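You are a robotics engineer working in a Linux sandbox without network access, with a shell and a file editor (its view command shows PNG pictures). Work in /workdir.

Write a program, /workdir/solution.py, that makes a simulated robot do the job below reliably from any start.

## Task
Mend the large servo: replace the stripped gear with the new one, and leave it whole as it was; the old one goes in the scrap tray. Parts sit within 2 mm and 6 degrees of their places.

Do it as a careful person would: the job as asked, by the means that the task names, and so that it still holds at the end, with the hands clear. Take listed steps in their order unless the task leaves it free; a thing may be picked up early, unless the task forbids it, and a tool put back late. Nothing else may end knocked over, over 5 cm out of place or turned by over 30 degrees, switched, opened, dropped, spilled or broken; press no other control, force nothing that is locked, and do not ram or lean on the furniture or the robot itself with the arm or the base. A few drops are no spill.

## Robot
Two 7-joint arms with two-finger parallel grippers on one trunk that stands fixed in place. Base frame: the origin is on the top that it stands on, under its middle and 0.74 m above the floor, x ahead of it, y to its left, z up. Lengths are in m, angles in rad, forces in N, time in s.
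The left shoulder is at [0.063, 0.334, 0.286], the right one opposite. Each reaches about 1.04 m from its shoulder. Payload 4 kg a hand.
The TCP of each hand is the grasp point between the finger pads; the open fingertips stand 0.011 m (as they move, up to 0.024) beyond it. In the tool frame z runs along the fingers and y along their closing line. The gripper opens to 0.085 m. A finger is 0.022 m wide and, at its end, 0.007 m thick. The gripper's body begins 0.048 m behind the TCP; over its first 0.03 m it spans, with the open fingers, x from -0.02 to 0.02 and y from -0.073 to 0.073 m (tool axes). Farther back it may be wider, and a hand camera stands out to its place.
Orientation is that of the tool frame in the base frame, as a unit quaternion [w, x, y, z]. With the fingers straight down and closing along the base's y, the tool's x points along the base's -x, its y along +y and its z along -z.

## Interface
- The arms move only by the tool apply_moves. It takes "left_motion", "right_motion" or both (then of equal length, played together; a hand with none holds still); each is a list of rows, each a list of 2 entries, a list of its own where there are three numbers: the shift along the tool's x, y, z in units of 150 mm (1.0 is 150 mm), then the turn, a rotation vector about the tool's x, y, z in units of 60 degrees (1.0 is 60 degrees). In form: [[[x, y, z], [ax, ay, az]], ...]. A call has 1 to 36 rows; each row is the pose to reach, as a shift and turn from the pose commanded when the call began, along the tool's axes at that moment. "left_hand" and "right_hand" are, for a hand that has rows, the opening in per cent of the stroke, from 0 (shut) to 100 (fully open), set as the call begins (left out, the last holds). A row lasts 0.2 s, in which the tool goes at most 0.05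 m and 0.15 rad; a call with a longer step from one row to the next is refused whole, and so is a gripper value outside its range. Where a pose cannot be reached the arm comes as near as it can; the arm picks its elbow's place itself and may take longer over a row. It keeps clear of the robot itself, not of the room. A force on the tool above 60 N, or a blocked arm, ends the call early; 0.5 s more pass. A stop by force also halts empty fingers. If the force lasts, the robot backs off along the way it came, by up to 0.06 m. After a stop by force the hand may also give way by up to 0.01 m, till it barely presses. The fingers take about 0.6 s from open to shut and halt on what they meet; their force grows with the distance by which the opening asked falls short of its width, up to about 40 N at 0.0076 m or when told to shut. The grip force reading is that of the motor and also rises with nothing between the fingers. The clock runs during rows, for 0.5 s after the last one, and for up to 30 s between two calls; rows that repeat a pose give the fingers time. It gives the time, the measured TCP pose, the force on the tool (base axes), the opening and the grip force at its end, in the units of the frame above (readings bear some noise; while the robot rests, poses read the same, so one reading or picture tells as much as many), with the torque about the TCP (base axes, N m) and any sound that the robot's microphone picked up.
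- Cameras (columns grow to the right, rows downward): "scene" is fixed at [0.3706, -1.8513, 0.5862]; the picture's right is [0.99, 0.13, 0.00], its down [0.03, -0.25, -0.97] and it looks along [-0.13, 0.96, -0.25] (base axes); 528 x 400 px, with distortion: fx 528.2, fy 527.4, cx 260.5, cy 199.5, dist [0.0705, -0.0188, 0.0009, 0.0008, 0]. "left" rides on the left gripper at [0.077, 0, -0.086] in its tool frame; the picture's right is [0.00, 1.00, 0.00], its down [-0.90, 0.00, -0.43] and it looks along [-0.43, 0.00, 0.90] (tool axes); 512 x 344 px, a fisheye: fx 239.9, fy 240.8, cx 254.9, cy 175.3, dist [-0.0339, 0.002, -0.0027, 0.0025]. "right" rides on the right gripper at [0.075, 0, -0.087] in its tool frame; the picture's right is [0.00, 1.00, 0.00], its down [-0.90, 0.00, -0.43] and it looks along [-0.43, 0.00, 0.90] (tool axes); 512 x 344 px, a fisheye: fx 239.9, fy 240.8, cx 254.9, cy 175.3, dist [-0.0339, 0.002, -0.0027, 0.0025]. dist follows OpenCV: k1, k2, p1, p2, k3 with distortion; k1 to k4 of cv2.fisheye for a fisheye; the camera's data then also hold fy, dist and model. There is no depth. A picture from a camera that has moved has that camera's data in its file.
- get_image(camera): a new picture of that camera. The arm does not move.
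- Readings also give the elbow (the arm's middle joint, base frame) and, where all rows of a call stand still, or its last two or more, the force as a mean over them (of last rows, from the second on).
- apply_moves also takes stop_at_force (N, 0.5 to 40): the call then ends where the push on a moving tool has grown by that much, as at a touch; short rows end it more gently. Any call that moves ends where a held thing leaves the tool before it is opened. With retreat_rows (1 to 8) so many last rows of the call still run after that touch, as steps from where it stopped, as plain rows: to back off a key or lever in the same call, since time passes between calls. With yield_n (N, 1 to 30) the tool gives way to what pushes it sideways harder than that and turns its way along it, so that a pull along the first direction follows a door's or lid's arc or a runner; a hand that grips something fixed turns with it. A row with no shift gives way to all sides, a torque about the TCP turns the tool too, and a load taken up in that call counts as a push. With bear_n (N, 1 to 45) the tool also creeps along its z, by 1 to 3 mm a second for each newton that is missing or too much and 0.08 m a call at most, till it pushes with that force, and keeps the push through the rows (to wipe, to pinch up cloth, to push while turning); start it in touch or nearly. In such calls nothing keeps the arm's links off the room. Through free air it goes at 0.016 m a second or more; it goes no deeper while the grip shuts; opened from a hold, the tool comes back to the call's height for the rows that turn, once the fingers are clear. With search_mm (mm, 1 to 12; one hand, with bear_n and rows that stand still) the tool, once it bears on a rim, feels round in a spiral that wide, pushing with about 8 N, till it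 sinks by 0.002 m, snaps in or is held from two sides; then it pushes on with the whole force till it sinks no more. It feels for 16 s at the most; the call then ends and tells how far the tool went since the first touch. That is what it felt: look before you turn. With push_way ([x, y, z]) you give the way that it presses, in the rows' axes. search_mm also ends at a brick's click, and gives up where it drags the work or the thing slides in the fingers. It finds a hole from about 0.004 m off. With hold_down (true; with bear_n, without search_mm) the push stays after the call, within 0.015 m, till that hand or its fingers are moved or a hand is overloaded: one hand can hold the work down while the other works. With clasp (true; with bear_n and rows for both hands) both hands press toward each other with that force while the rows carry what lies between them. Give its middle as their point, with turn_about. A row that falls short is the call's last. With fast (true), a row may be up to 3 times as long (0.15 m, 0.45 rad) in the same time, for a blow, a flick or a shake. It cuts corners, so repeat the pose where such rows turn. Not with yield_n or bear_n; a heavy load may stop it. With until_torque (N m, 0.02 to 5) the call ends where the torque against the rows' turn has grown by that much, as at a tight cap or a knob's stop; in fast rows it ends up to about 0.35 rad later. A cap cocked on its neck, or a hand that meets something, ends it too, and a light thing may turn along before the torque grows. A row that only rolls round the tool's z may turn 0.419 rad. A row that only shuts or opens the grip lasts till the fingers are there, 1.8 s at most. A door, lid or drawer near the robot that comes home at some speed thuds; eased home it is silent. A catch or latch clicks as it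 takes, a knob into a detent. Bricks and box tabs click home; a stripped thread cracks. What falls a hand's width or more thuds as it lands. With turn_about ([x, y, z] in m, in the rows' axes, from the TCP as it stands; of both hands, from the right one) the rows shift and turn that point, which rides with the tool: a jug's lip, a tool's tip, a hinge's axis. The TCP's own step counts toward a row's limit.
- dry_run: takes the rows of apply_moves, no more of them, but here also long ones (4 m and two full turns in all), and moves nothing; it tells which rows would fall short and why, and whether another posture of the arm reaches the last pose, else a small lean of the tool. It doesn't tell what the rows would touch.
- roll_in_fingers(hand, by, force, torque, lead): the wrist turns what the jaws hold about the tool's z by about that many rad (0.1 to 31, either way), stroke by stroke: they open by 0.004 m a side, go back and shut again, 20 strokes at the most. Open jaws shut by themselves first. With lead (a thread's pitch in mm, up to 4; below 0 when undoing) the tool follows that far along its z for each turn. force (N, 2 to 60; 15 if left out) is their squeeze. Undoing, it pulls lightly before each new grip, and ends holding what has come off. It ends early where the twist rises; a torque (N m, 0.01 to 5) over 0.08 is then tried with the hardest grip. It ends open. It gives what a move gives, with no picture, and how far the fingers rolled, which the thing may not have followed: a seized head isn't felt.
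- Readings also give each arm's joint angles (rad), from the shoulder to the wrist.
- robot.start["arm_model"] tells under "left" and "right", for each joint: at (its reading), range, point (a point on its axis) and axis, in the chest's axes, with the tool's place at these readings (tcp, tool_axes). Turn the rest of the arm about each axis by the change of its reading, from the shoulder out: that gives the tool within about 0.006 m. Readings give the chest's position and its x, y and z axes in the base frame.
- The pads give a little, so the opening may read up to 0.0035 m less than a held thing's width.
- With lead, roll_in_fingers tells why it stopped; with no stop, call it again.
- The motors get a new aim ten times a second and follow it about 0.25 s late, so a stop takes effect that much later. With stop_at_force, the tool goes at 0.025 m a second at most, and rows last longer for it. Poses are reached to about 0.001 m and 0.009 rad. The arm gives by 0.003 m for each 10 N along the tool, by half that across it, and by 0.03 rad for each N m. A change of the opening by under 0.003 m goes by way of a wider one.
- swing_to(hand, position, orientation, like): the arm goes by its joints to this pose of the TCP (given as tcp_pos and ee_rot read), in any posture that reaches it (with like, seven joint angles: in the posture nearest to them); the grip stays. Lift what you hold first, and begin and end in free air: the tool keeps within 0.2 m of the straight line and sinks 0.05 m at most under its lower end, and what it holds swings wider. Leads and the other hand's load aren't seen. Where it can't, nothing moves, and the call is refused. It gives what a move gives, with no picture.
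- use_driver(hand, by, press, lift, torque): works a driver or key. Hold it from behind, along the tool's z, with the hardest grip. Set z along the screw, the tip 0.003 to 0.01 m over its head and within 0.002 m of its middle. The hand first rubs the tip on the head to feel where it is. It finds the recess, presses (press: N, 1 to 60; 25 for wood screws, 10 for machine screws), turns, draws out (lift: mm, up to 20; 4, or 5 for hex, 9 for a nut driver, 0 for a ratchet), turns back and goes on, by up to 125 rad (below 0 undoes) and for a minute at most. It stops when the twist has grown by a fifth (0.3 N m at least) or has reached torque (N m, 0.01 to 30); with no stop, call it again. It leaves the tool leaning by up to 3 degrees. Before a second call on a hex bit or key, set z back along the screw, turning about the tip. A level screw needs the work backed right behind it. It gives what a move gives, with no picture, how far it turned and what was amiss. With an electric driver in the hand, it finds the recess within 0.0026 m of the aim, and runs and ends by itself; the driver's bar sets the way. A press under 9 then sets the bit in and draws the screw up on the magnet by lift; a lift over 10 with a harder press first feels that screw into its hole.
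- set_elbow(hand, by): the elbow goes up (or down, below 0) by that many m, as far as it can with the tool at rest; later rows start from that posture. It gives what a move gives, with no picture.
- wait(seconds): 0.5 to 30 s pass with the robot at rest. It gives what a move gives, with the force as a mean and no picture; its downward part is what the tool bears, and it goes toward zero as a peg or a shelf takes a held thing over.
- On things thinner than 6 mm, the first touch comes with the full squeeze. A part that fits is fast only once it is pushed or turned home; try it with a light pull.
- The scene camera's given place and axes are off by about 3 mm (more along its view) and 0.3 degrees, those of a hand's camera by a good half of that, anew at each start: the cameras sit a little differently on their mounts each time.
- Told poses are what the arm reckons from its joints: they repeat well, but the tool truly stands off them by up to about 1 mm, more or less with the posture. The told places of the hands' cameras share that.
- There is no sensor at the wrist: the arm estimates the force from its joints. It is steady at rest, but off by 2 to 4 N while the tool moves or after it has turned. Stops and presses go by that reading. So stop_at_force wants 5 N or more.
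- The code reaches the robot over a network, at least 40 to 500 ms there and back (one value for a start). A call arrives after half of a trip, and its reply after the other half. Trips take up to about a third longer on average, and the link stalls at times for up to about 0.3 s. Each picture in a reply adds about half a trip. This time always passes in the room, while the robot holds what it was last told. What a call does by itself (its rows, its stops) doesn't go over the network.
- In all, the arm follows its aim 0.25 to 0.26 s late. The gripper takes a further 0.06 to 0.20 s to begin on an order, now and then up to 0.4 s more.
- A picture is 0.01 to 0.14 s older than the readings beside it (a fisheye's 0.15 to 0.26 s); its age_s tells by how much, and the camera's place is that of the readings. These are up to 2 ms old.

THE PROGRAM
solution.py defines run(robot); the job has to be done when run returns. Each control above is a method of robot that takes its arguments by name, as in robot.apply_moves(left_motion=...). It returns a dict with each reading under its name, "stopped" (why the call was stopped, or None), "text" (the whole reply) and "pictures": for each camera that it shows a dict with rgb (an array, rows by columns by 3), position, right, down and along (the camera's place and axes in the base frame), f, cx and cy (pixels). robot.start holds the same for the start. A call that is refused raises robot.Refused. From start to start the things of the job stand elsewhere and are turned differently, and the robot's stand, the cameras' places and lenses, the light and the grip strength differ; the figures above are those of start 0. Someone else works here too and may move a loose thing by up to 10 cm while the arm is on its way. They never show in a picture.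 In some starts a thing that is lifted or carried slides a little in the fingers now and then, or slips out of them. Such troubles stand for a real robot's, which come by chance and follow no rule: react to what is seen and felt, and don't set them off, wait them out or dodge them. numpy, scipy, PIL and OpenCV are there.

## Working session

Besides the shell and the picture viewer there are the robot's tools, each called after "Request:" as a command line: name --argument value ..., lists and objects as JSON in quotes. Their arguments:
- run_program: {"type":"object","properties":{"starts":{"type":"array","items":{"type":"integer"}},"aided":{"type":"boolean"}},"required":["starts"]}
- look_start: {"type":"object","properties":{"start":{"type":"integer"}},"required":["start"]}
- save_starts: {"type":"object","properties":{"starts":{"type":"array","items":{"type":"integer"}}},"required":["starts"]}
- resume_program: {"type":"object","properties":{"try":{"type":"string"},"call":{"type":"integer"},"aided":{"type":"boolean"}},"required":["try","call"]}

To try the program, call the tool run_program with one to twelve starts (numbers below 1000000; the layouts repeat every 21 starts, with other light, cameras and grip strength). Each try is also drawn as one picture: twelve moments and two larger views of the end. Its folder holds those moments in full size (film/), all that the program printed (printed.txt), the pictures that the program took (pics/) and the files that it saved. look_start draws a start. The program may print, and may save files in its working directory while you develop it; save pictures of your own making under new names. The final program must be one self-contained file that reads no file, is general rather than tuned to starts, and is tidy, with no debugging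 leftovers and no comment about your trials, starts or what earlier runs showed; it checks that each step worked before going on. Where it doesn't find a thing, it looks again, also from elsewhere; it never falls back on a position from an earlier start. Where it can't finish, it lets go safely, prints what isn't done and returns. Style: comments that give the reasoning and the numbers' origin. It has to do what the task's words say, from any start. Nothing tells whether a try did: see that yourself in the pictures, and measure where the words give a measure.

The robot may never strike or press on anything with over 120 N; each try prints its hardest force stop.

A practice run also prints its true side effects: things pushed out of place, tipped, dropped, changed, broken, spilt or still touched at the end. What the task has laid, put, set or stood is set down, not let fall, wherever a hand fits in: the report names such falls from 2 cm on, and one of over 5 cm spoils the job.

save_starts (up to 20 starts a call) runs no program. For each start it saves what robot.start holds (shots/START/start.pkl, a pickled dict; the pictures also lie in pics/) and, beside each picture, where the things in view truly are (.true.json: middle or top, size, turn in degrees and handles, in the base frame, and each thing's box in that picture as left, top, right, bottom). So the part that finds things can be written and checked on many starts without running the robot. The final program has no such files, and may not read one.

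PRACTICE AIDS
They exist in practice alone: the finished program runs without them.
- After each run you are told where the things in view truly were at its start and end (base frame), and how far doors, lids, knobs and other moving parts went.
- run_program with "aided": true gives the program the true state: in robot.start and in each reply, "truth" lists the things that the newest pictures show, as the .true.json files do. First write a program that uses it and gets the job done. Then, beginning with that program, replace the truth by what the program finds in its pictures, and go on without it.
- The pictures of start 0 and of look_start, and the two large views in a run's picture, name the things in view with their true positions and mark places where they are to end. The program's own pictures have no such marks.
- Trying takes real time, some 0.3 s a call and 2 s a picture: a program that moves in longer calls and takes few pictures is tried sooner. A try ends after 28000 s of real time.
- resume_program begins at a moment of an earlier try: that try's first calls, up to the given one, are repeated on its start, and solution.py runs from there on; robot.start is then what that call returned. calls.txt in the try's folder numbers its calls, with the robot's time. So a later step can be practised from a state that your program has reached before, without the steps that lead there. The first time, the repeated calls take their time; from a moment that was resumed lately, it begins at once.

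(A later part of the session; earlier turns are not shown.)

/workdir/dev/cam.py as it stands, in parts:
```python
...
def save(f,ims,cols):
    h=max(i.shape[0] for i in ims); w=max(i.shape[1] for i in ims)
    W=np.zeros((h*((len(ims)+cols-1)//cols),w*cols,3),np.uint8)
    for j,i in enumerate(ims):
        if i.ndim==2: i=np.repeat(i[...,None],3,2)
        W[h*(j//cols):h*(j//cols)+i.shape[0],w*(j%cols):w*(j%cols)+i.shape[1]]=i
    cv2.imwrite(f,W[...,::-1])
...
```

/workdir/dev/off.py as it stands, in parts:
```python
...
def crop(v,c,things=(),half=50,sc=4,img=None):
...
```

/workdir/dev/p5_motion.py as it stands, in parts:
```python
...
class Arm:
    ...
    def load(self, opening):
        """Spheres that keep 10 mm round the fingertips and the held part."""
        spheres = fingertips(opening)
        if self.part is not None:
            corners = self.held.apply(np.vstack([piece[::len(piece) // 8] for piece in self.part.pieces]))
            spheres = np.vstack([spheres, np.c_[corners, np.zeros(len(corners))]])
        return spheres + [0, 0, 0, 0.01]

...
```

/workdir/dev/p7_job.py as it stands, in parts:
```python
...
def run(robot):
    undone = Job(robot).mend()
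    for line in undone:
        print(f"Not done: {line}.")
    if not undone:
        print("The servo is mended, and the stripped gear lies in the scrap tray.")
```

View /workdir/dev/chk_1021_touch.png

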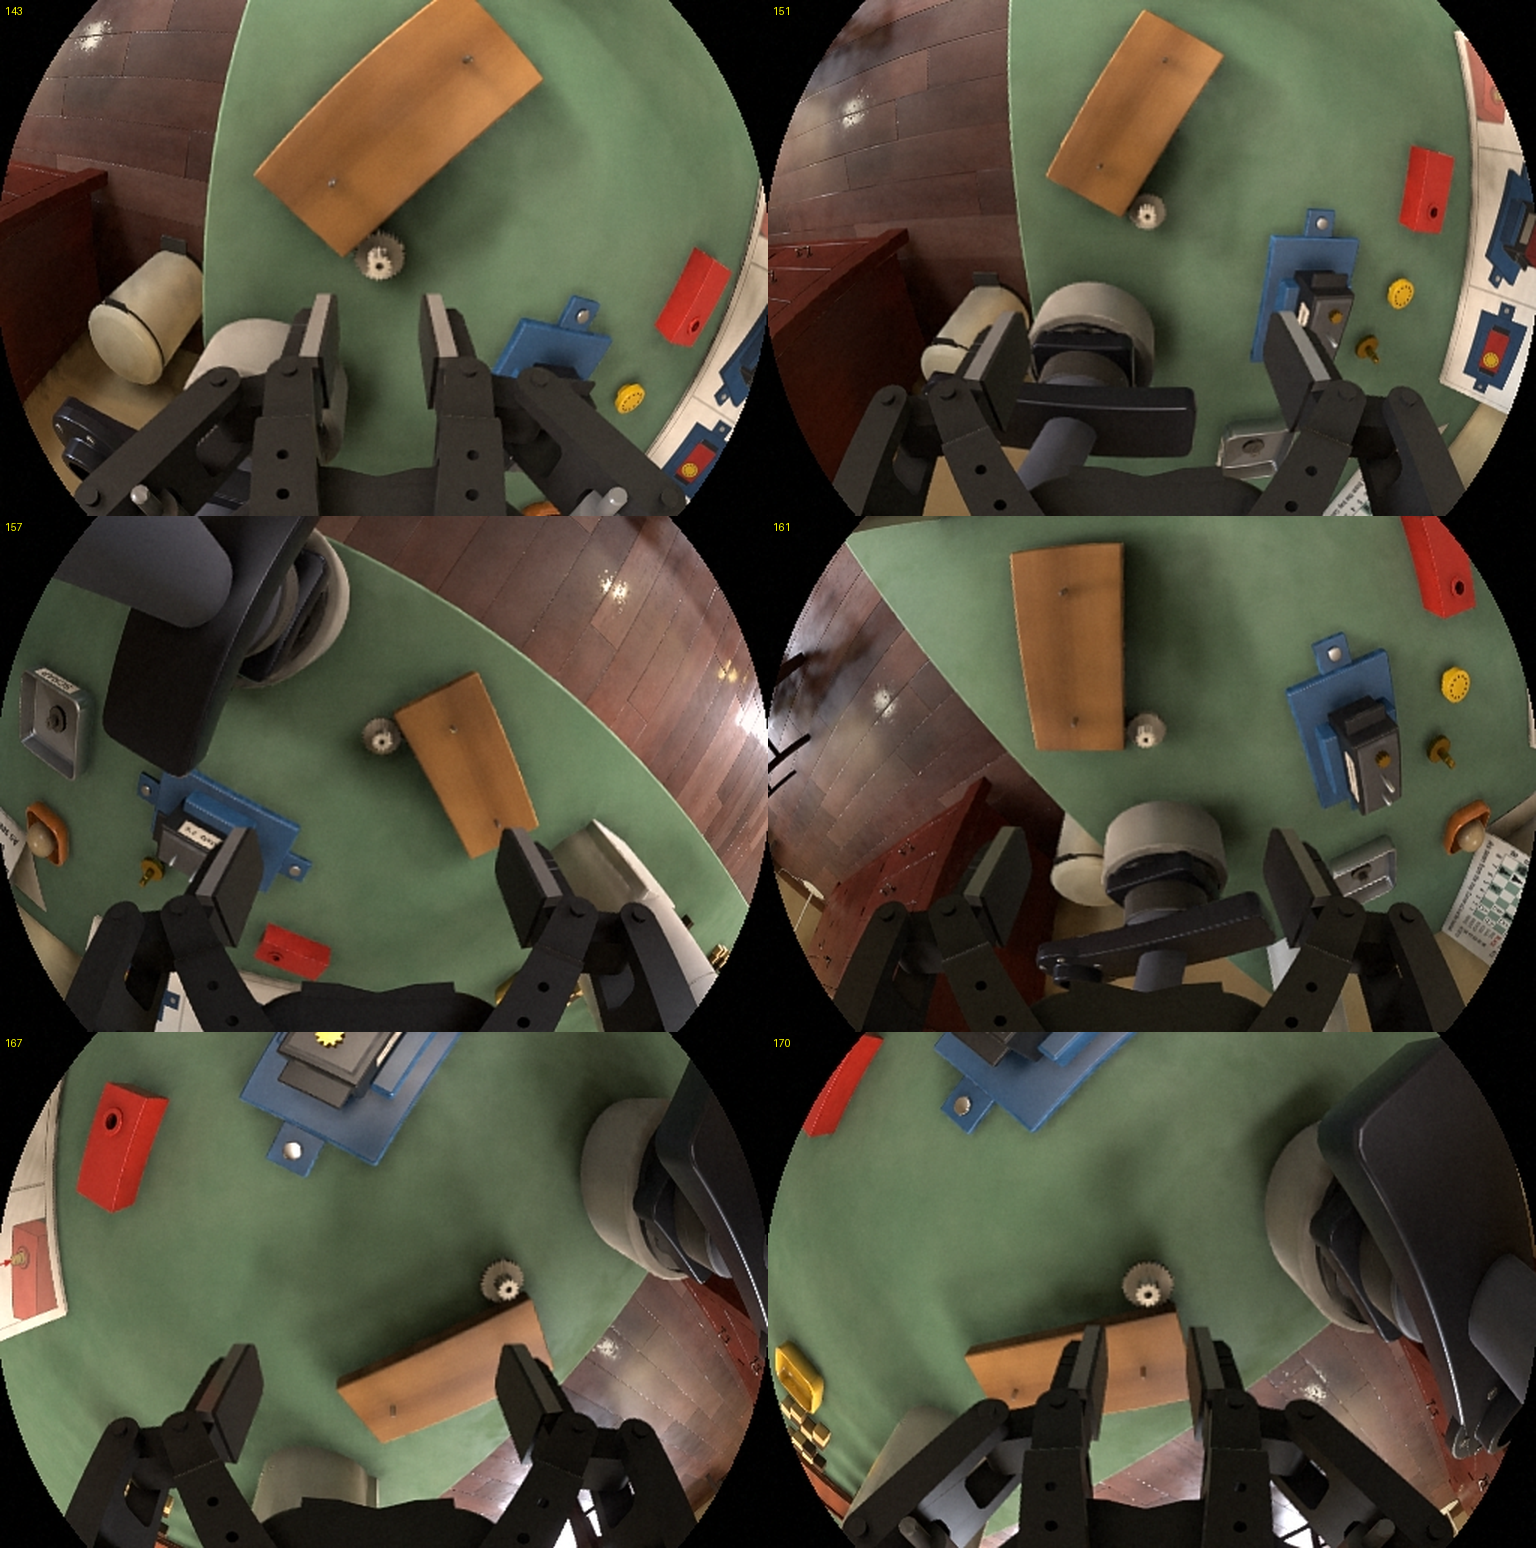

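View /workdir/dev/chk_1021_film.png

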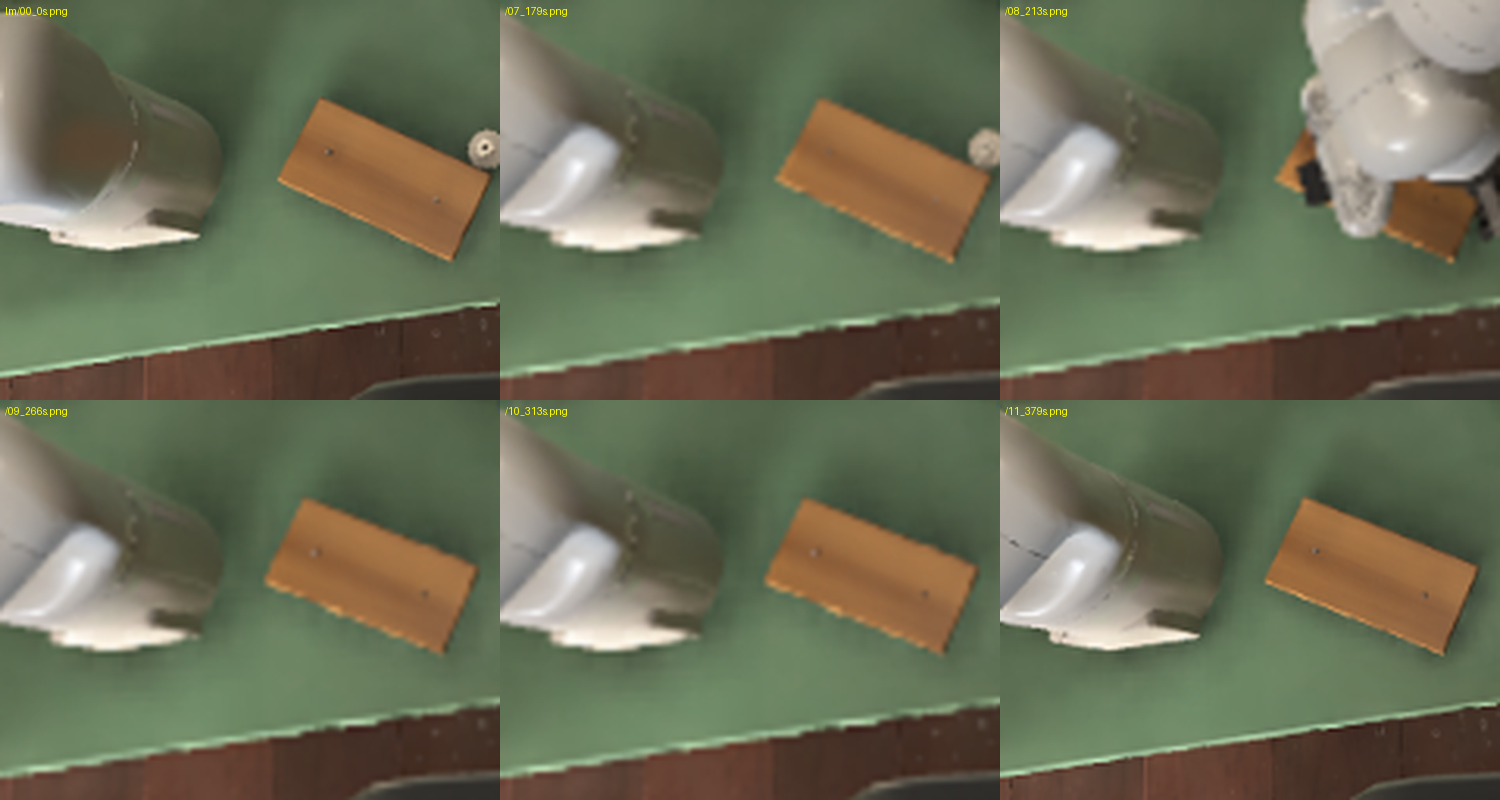

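```bash
cd /workdir && cat runs/023_start1018/pics/$(ls runs/023_start1018/pics | grep json | tail -1); echo; ls runs/023_start1018/pics | grep png | tr '\n' ' '; cat > dev/train.py <<'E'
"""train.py out.png run... : the open servo in the picture taken before the cover is picked up again"""
import sys,glob,json,numpy as np
from PIL import Image, ImageDraw
SERVO={}
def proj(c,p):
    v=np.array([c['right'],c['down'],c['along']])@(np.array(p)-c['position']); a=np.hypot(*v[:2]); t=np.arctan2(a,v[2])
    s=t*np.polyval(np.r_[c['dist'][::-1],1],t*t)/a
    return c['cx']+c['f']*v[0]*s, c['cy']+c['fy']*v[1]*s, np.linalg.norm(v)
def servo(n):
    for f in glob.glob(f'shots/{n%21}/**/*.true.json',recursive=True):
        d=json.load(open(f)); d=d if isinstance(d,list) else d.get('things',d.get('truth'))
        for t in d:
            if t['name']=='gear cover': return t.get('centre') or t.get('middle')
runs=sys.argv[2:]; W=Image.new('RGB',(7*210,((len(runs)+6)//7)*420))
for i,r in enumerate(runs):
    n=int(r.split('start')[1]); p=servo(n); fs=sorted(glob.glob(r+'/pics/*.png'))
    far=[f for f in fs]
    # the last three are the final check; before them the wheel, the cover, the output gear
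    for j,f in enumerate((fs[-6],fs[-5])):
        c=json.load(open(f[:-3]+'json')); u,v,d=proj(c,p); h=240*.05/d
        im=Image.open(f).crop((int(u-h),int(v-h),int(u+h),int(v+h))).resize((210,210),Image.LANCZOS)
        ImageDraw.Draw(im).text((3,3),f'{n} {f[-13:-4]}',fill='yellow'); W.paste(im,((i%7)*210,(i//7)*420+j*210))
W.save(sys.argv[1])
E
python3 dev/train.py dev/chk_train.png $(ls -d runs/022_* runs/023_*)
```

```text
{"position": [0.1067, -0.1396, 0.2125], "right": [-0.0026, 1.0, -0.0031], "down": [0.9021, 0.0037, 0.4314], "along": [0.4314, -0.0017, -0.9021], "f": 239.9, "cx": 254.9, "cy": 175.3, "fy": 240.8, "dist": [-0.0339, 0.002, -0.0027, 0.0025], "model": "fisheye", "age_s": 0.219}
000_left.png 000_right.png 000_scene.png 008_left.png 009_right.png 013_right.png 014_left.png 020_left.png 021_right.png 028_right.png 032_right.png 035_right.png 042_right.png 046_right.png 049_right.png 057_right.png 063_right.png 067_right.png 084_right.png 102_right.png 117_right.png 125_right.png 133_right.png 137_right.png 141_right.png 151_right.png 156_right.png 160_right.png 164_right.png 168_right.png 183_right.png 200_right.png 220_right.png 240_right.png 243_right.png 246_right.png 
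```

View /workdir/dev/chk_train.png

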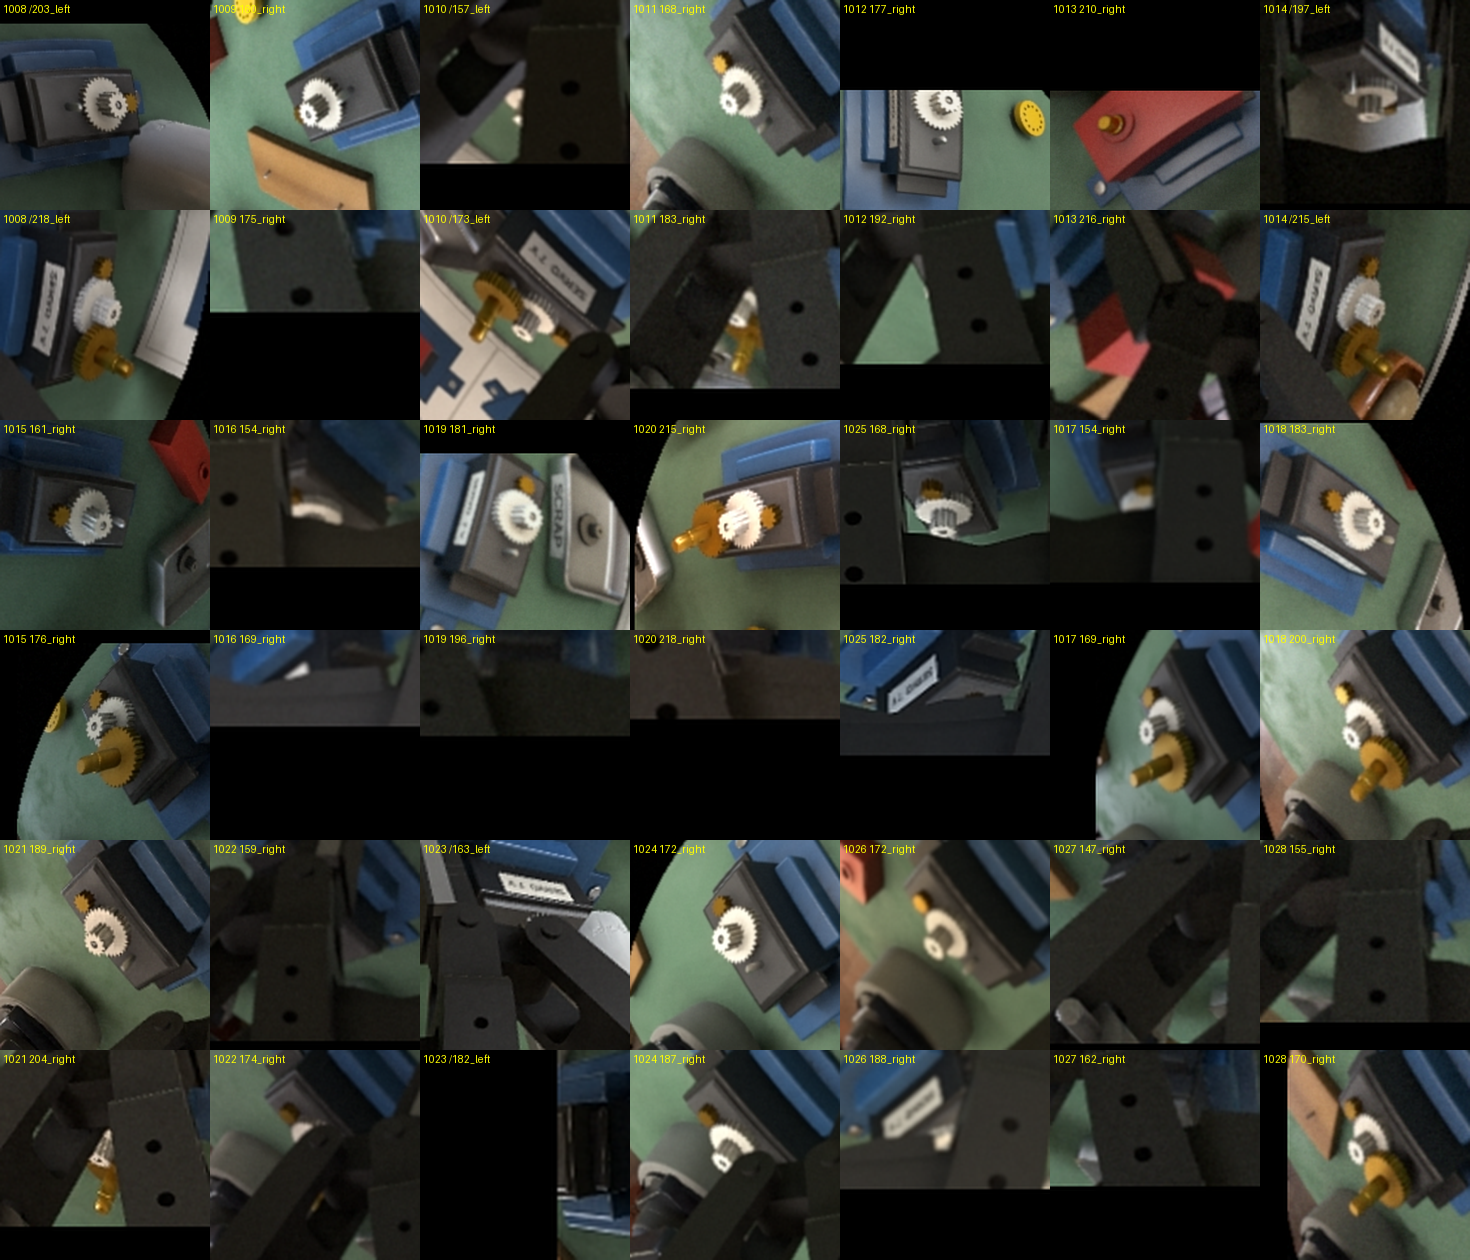

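```bash
cd /workdir && python3 -c "
from PIL import Image, ImageDraw
import glob
W=Image.new('RGB',(3*512,344+2*400))
for i,n in enumerate((151,156,168)):
    im=Image.open(f'runs/023_start1018/pics/{n}_right.png'); ImageDraw.Draw(im).text((5,5),'1018 '+str(n),fill='yellow'); W.paste(im,(i*512,0))
for j,r in enumerate(('022_start1013','023_start1023')):
    fs=sorted(glob.glob(f'runs/{r}/film/*.png')); print(fs)
    for i,k in enumerate((8,9,10)):
        im=Image.open(fs[k]); ImageDraw.Draw(im).text((5,5),r+fs[k][-12:],fill='yellow'); W.paste(im,(i*512,344+j*400))
W.save('dev/chk_misc.png')
"; sed -n 120,140p runs/023_start1018/calls.txt
```

```text
['runs/022_start1013/film/00_0s.png', 'runs/022_start1013/film/01_19s.png', 'runs/022_start1013/film/02_45s.png', 'runs/022_start1013/film/03_64s.png', 'runs/022_start1013/film/04_87s.png', 'runs/022_start1013/film/05_107s.png', 'runs/022_start1013/film/06_134s.png', 'runs/022_start1013/film/07_160s.png', 'runs/022_start1013/film/08_205s.png', 'runs/022_start1013/film/09_241s.png', 'runs/022_start1013/film/10_302s.png', 'runs/022_start1013/film/11_345s.png']
['runs/023_start1023/film/00_0s.png', 'runs/023_start1023/film/01_21s.png', 'runs/023_start1023/film/02_48s.png', 'runs/023_start1023/film/03_67s.png', 'runs/023_start1023/film/04_94s.png', 'runs/023_start1023/film/05_111s.png', 'runs/023_start1023/film/06_139s.png', 'runs/023_start1023/film/07_164s.png', 'runs/023_start1023/film/08_204s.png', 'runs/023_start1023/film/09_244s.png', 'runs/023_start1023/film/10_305s.png', 'runs/023_start1023/film/11_345s.png']
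120 187.8 s apply_moves
121 189.1 s apply_moves
122 189.2 s dry_run
123 190.6 s apply_moves
124 190.7 s get_image
125 190.9 s dry_run
126 193.5 s apply_moves
127 194.5 s apply_moves
128 194.6 s get_image
129 194.8 s dry_run
130 197.6 s apply_moves
131 199.6 s apply_moves
132 199.6 s get_image
133 199.9 s dry_run
134 202.6 s apply_moves
135 204.2 s set_elbow
136 204.2 s get_image
137 208.3 s dry_run
138 211.3 s apply_moves
139 211.4 s get_image
140 212.5 s apply_moves
```

View /workdir/dev/chk_misc.png

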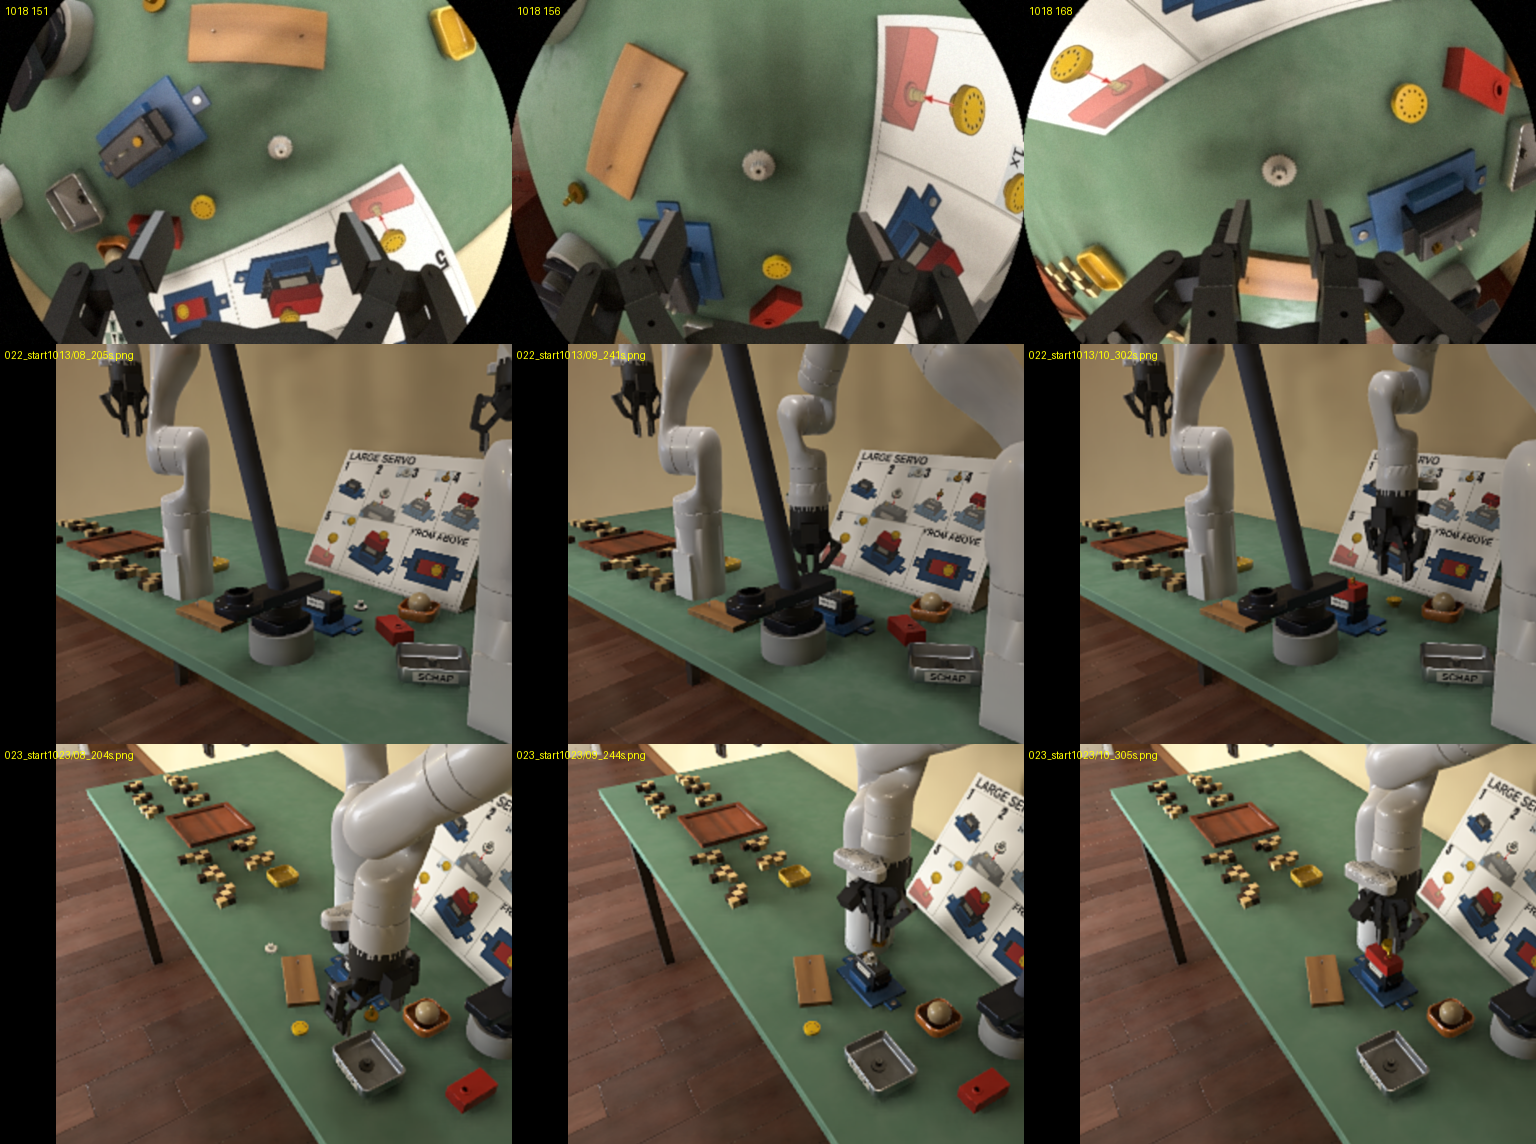

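Request:
run_program --starts '[1042,1063,1084,1105]'

```text
start 1042: the program ran to its end; ended at 377 s after 220 calls; force stops 0; side effects: none; picture: runs/024_start1042/film.png
truly, at the start (base frame, m): new gear middle [0.045, 0.107, 0.008], turned 153.0 degrees; gear cover middle [0.177, 0.03, 0.062], turned -90.0 degrees; drive wheel middle [0.177, 0.014, 0.086], turned -90.0 degrees; scrap top [0.167, -0.166, 0.004], turned -88.0 degrees; leaflet middle [0.468, 0.121, 0.133], turned -73.0 degrees; trackball ball middle [0.321, -0.179, 0.025], turned 170.0 degrees; small dish middle [0.321, -0.179, 0.011], turned -93.0 degrees; scrap tray middle [0.167, -0.166, 0.012], turned -88.0 degrees; small dish middle [0.227, 0.42, 0.011], turned -90.0 degrees; position card middle [0.466, -0.435, 0.124], turned -90.0 degrees
truly, at the end (base frame, m): gear cover middle [0.177, 0.03, 0.062], turned -90.0 degrees; drive wheel middle [0.177, 0.014, 0.086], turned -93.0 degrees; stripped gear middle [0.168, -0.165, 0.012], turned -120.0 degrees; scrap top [0.167, -0.166, 0.004], turned -88.0 degrees; position card middle [0.466, -0.435, 0.124], turned -90.0 degrees; puzzle piece middle [0.217, 0.615, 0.009], turned -88.0 degrees; puzzle piece middle [0.077, 0.615, 0.009], turned -93.0 degrees; puzzle piece middle [0.217, 0.518, 0.009], turned 179.0 degrees; puzzle piece middle [0.077, 0.518, 0.009], turned -1.0 degrees; puzzle piece middle [0.077, 0.421, 0.009], turned -177.0 degrees; small dish middle [0.227, 0.42, 0.011], turned -90.0 degrees; trackball ball middle [0.321, -0.179, 0.025], turned 170.0 degrees
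Trying again: the fingers met something on their way to the new gear.
Trying again: the gear cover is no longer where it was.
The servo is mended, and the stripped gear lies in the scrap tray.

start 1063: the program ran to its end; ended at 454 s after 258 calls; force stops 0; side effects: none; picture: runs/024_start1063/film.png
truly, at the start (base frame, m): new gear middle [0.045, 0.107, 0.008], turned 153.0 degrees; gear cover middle [0.177, 0.03, 0.062], turned -90.0 degrees; drive wheel middle [0.177, 0.014, 0.086], turned -90.0 degrees; scrap top [0.167, -0.166, 0.004], turned -88.0 degrees; leaflet middle [0.468, 0.121, 0.133], turned -73.0 degrees; trackball ball middle [0.321, -0.179, 0.025], turned 170.0 degrees; small dish middle [0.321, -0.179, 0.011], turned -93.0 degrees; small dish middle [0.227, 0.42, 0.011], turned -90.0 degrees; scrap tray middle [0.167, -0.166, 0.012], turned -88.0 degrees; puzzle piece middle [0.217, 0.518, 0.009], turned 179.0 degrees; position card middle [0.466, -0.435, 0.124], turned -90.0 degrees
truly, at the end (base frame, m): gear cover middle [0.177, 0.03, 0.062], turned -90.0 degrees; drive wheel middle [0.177, 0.015, 0.086], turned -92.0 degrees; stripped gear middle [0.167, -0.165, 0.012], turned -122.0 degrees; scrap top [0.167, -0.166, 0.004], turned -88.0 degrees; position card middle [0.466, -0.435, 0.124], turned -90.0 degrees; puzzle piece middle [0.217, 0.615, 0.009], turned -88.0 degrees; puzzle piece middle [0.077, 0.615, 0.009], turned -93.0 degrees; puzzle piece middle [0.217, 0.518, 0.009], turned 179.0 degrees; puzzle piece middle [0.077, 0.518, 0.009], turned -1.0 degrees; puzzle piece middle [0.077, 0.421, 0.009], turned -177.0 degrees; small dish middle [0.227, 0.42, 0.011], turned -90.0 degrees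; trackball ball middle [0.321, -0.179, 0.025], turned 170.0 degrees
Trying again: the new gear slipped out of the fingers.
Trying again: the fingers met something on their way to the new gear.
Trying again: the output gear slipped out of the fingers.
The servo is mended, and the stripped gear lies in the scrap tray.

start 1084: the program ran to its end; ended at 332 s after 208 calls; force stops 0; side effects: none; picture: runs/024_start1084/film.png
truly, at the start (base frame, m): new gear middle [0.045, 0.107, 0.008], turned 153.0 degrees; gear cover middle [0.177, 0.03, 0.062], turned -90.0 degrees; drive wheel middle [0.177, 0.014, 0.086], turned -90.0 degrees; scrap top [0.167, -0.166, 0.004], turned -88.0 degrees; leaflet middle [0.468, 0.121, 0.133], turned -73.0 degrees; trackball ball middle [0.321, -0.179, 0.025], turned 170.0 degrees; small dish middle [0.321, -0.179, 0.011], turned -93.0 degrees; small dish middle [0.227, 0.42, 0.011], turned -90.0 degrees; position card middle [0.466, -0.435, 0.124], turned -90.0 degrees; scrap tray middle [0.167, -0.166, 0.012], turned -88.0 degrees
truly, at the end (base frame, m): gear cover middle [0.177, 0.03, 0.062], turned -90.0 degrees; drive wheel middle [0.177, 0.014, 0.086], turned -87.0 degrees; stripped gear middle [0.167, -0.166, 0.012], turned -119.0 degrees; scrap top [0.167, -0.166, 0.004], turned -88.0 degrees; position card middle [0.466, -0.435, 0.124], turned -90.0 degrees; puzzle piece middle [0.217, 0.615, 0.009], turned -88.0 degrees; puzzle piece middle [0.077, 0.615, 0.009], turned -93.0 degrees; puzzle piece middle [0.217, 0.518, 0.009], turned 179.0 degrees; puzzle piece middle [0.077, 0.518, 0.009], turned -1.0 degrees; puzzle piece middle [0.077, 0.421, 0.009], turned -177.0 degrees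; small dish middle [0.227, 0.42, 0.011], turned -90.0 degrees; trackball ball middle [0.321, -0.179, 0.025], turned 170.0 degrees
Trying again: the output gear slipped out of the fingers.
The servo is mended, and the stripped gear lies in the scrap tray.

start 1105: the program ran to its end; ended at 344 s after 202 calls; force stops 0; side effects: none; picture: runs/024_start1105/film.png
truly, at the start (base frame, m): new gear middle [0.045, 0.107, 0.008], turned 153.0 degrees; gear cover middle [0.177, 0.03, 0.062], turned -90.0 degrees; drive wheel middle [0.177, 0.014, 0.086], turned -90.0 degrees; scrap top [0.167, -0.166, 0.004], turned -88.0 degrees; leaflet middle [0.468, 0.121, 0.133], turned -73.0 degrees; trackball ball middle [0.321, -0.179, 0.025], turned 170.0 degrees; small dish middle [0.321, -0.179, 0.011], turned -93.0 degrees; position card middle [0.466, -0.435, 0.124], turned -90.0 degrees; scrap tray middle [0.167, -0.166, 0.012], turned -88.0 degrees; small dish middle [0.227, 0.42, 0.011], turned -90.0 degrees
truly, at the end (base frame, m): gear cover middle [0.177, 0.03, 0.062], turned -90.0 degrees; drive wheel middle [0.177, 0.014, 0.086], turned -89.0 degrees; stripped gear middle [0.167, -0.166, 0.012], turned -120.0 degrees; scrap top [0.167, -0.166, 0.004], turned -88.0 degrees; position card middle [0.466, -0.435, 0.124], turned -90.0 degrees; puzzle piece middle [0.217, 0.615, 0.009], turned -88.0 degrees; puzzle piece middle [0.077, 0.615, 0.009], turned -93.0 degrees; puzzle piece middle [0.217, 0.518, 0.009], turned 179.0 degrees; puzzle piece middle [0.077, 0.518, 0.009], turned -1.0 degrees; puzzle piece middle [0.077, 0.421, 0.009], turned -177.0 degrees; small dish middle [0.227, 0.42, 0.011], turned -90.0 degrees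; trackball ball middle [0.321, -0.179, 0.025], turned 170.0 degrees
Trying again: the fingers met something on their way to the new gear.
The servo is mended, and the stripped gear lies in the scrap tray.
```

```bash
cd /workdir && grep -n "^class \|^def \|    def " solution.py | sed -n 55,200p | cut -c1-130
```

```text
434:    def agreement(self, thing, pose, roughly=False):
448:def agreement(views, thing, pose, roughly=False):
453:def fit(views, members, pose, leeway, reach=0.008, axes=np.eye(3), mount=None):
493:def fit_thing(views, thing, pose, leeway, **options):
511:def cells_under(points):
517:def footprint(points, margin=0.0):
524:def around(values, outer, inner=0.0):
533:class Bench:
536:    def __init__(self, things):
544:    def no_wall_between(self, points):
547:    def bare_points(self):
554:    def carve(self, view):
567:    def known(self, but=()):
570:    def heights(self, radius=0.0):
586:    def headroom(self, centres, radii):
623:class Trouble(Exception):
627:class Missing(Trouble):
631:class Link:
635:    def __init__(self, robot):
639:    def call(self, control, **arguments):
651:def finger_reach(opening):
657:def hand_spheres(opening):
672:def fingertips(opening):
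678:def finger_pads(opening):
684:def likeness_of_poses(tools, pose):
690:def roundabout_way(a, b, clear):
692:    def nearest(ways, state):
714:class Arm:
717:    def __init__(self, link, name, bench):
739:    def read(self, what):
743:    def measured(self):
747:    def width(self):
750:    def capsules(self):
759:    def load(self, opening):
769:    def solve(self, tools):
787:    def slack(self, tools):
799:    def clearance(self, tools, opening, load):
812:    def room(self, tools, opening, load=np.zeros((0, 4))):
816:    def effort(self, tools, opening, way=UP, tips_fit=False):
832:    def distance(self, tools):
839:    def _state(self, pose, near=0.0):
852:    def _poses(self, states):
859:    def _along(self, corners, shift, angle):
870:    def _plan(self, goal, opening):
877:        def clear(way):
893:    def _rows(self, poses):
897:    def _play(self, poses, opening=None, **options):
919:    def _follow(self, poses, opening=None):
923:    def _mind_elbow(self):
928:    def _line(self, goal, step):
934:    def slide(self, goal, step=0.012):
938:    def feel(self, depth, force=6.0, step=0.002, way=UP):
942:    def search(self):
947:    def set_fingers(self, opening):
950:    def travel(self, goal, opening=None):
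977:    def back_off(self):
988:    def refuses(self, pose):
993:    def travel_to_best(self, tools, costs, opening=None, onward=None):
1012:    def dislike(self, tools):
1015:    def shun_last_choice(self):
1021:    def stations(self, bearings):
1026:    def choose_home(self):
1032:    def go_home(self):
1041:def presence(views, colour, level):
1052:def peak(score, least):
1057:def cells_within(radius, spot):
1062:def resting(thing, spot, R):
1067:def lowest(thing, pose):
1071:def best_fit(views, thing, guesses, leeway, doubt=lambda pose: 0.0, rivals=()):
1078:def ways_to_lie(part):
1087:class Scout:
1090:    def __init__(self, link, bench, arms):
1094:    def look(self, arm):
1101:    def survey(self):
1122:    def look_at(self, arm, point, earlier=()):
1141:    def look_round(self, point, count):
1149:    def search(self, thing, near, views, score, inspect):
1174:    def find_servo(self, servo, cover, wheel):
1178:        def score(views):
1182:        def inspect(spot):
1197:    def calibrate(self, arm, servo, cover, wheel):
1208:    def find_tray(self, tray, near, views=()):
1209:        def score(views):
1213:        def inspect(spot):
1222:    def part_score(self, views, part, floor=0.0):
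1228:    def unhidden(self, views, thing, level):
1235:    def find_part(self, part, near, views=()):
1238:    def inspect(self, part, spot):
1252:        def doubt(pose):
1286:    def confirm(self, arm, thing):
1298:    def sees_gear_in(self, tray):
1324:def pinch(spot, yaws, leans, cants=0.0):
1337:def upright_grasps(part, any_way=False):
1350:def level_grasps(part):
1375:class Job:
1376:    def __init__(self, robot):
1390:    def main(self):
1395:    def holding(self):
1398:    def seat(self, part):
1401:    def seats(self, part):
1405:    def over_servo(self, pose):
1410:    def effort_at_seat(self, arm, part, tools, opening=None):
1419:    def offer(self, arm, part, grasps, costs, width, clearance=CLEARANCE, sure=True):
1429:    def offers_to_move(self, arm, part):
1445:    def offer_to_mount(self, part):
1455:    def locate(self, part):
1472:    def pick(self, part, offer):
1503:    def take(self, part, arms):
1521:    def parking_spots(self, part, arms):
1535:    def landings(self, arm, spots, costs):
1549:    def lay_down(self, arm, spots, costs, into=None):
1572:    def let_go(self, arm):
1578:    def park(self, arm, taker):
1583:    def insert(self, arm, part, goal):
1585:        def height():
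1588:        def home(within):
1609:    def press(self, part, spot):
1624:    def find_servo(self):
1640:    def measure_servo(self):
1646:    def find_loose_things(self):
1653:    def lay_ready(self, part):
1663:    def scrap(self, part):
1679:    def mount(self, part):
1695:    def make_fast(self):
1703:    def look_over(self):
1711:    def clear_away(self):
1722:    def persist(self, step, *parts):
1743:    def mend(self):
1772:def run(robot):
```

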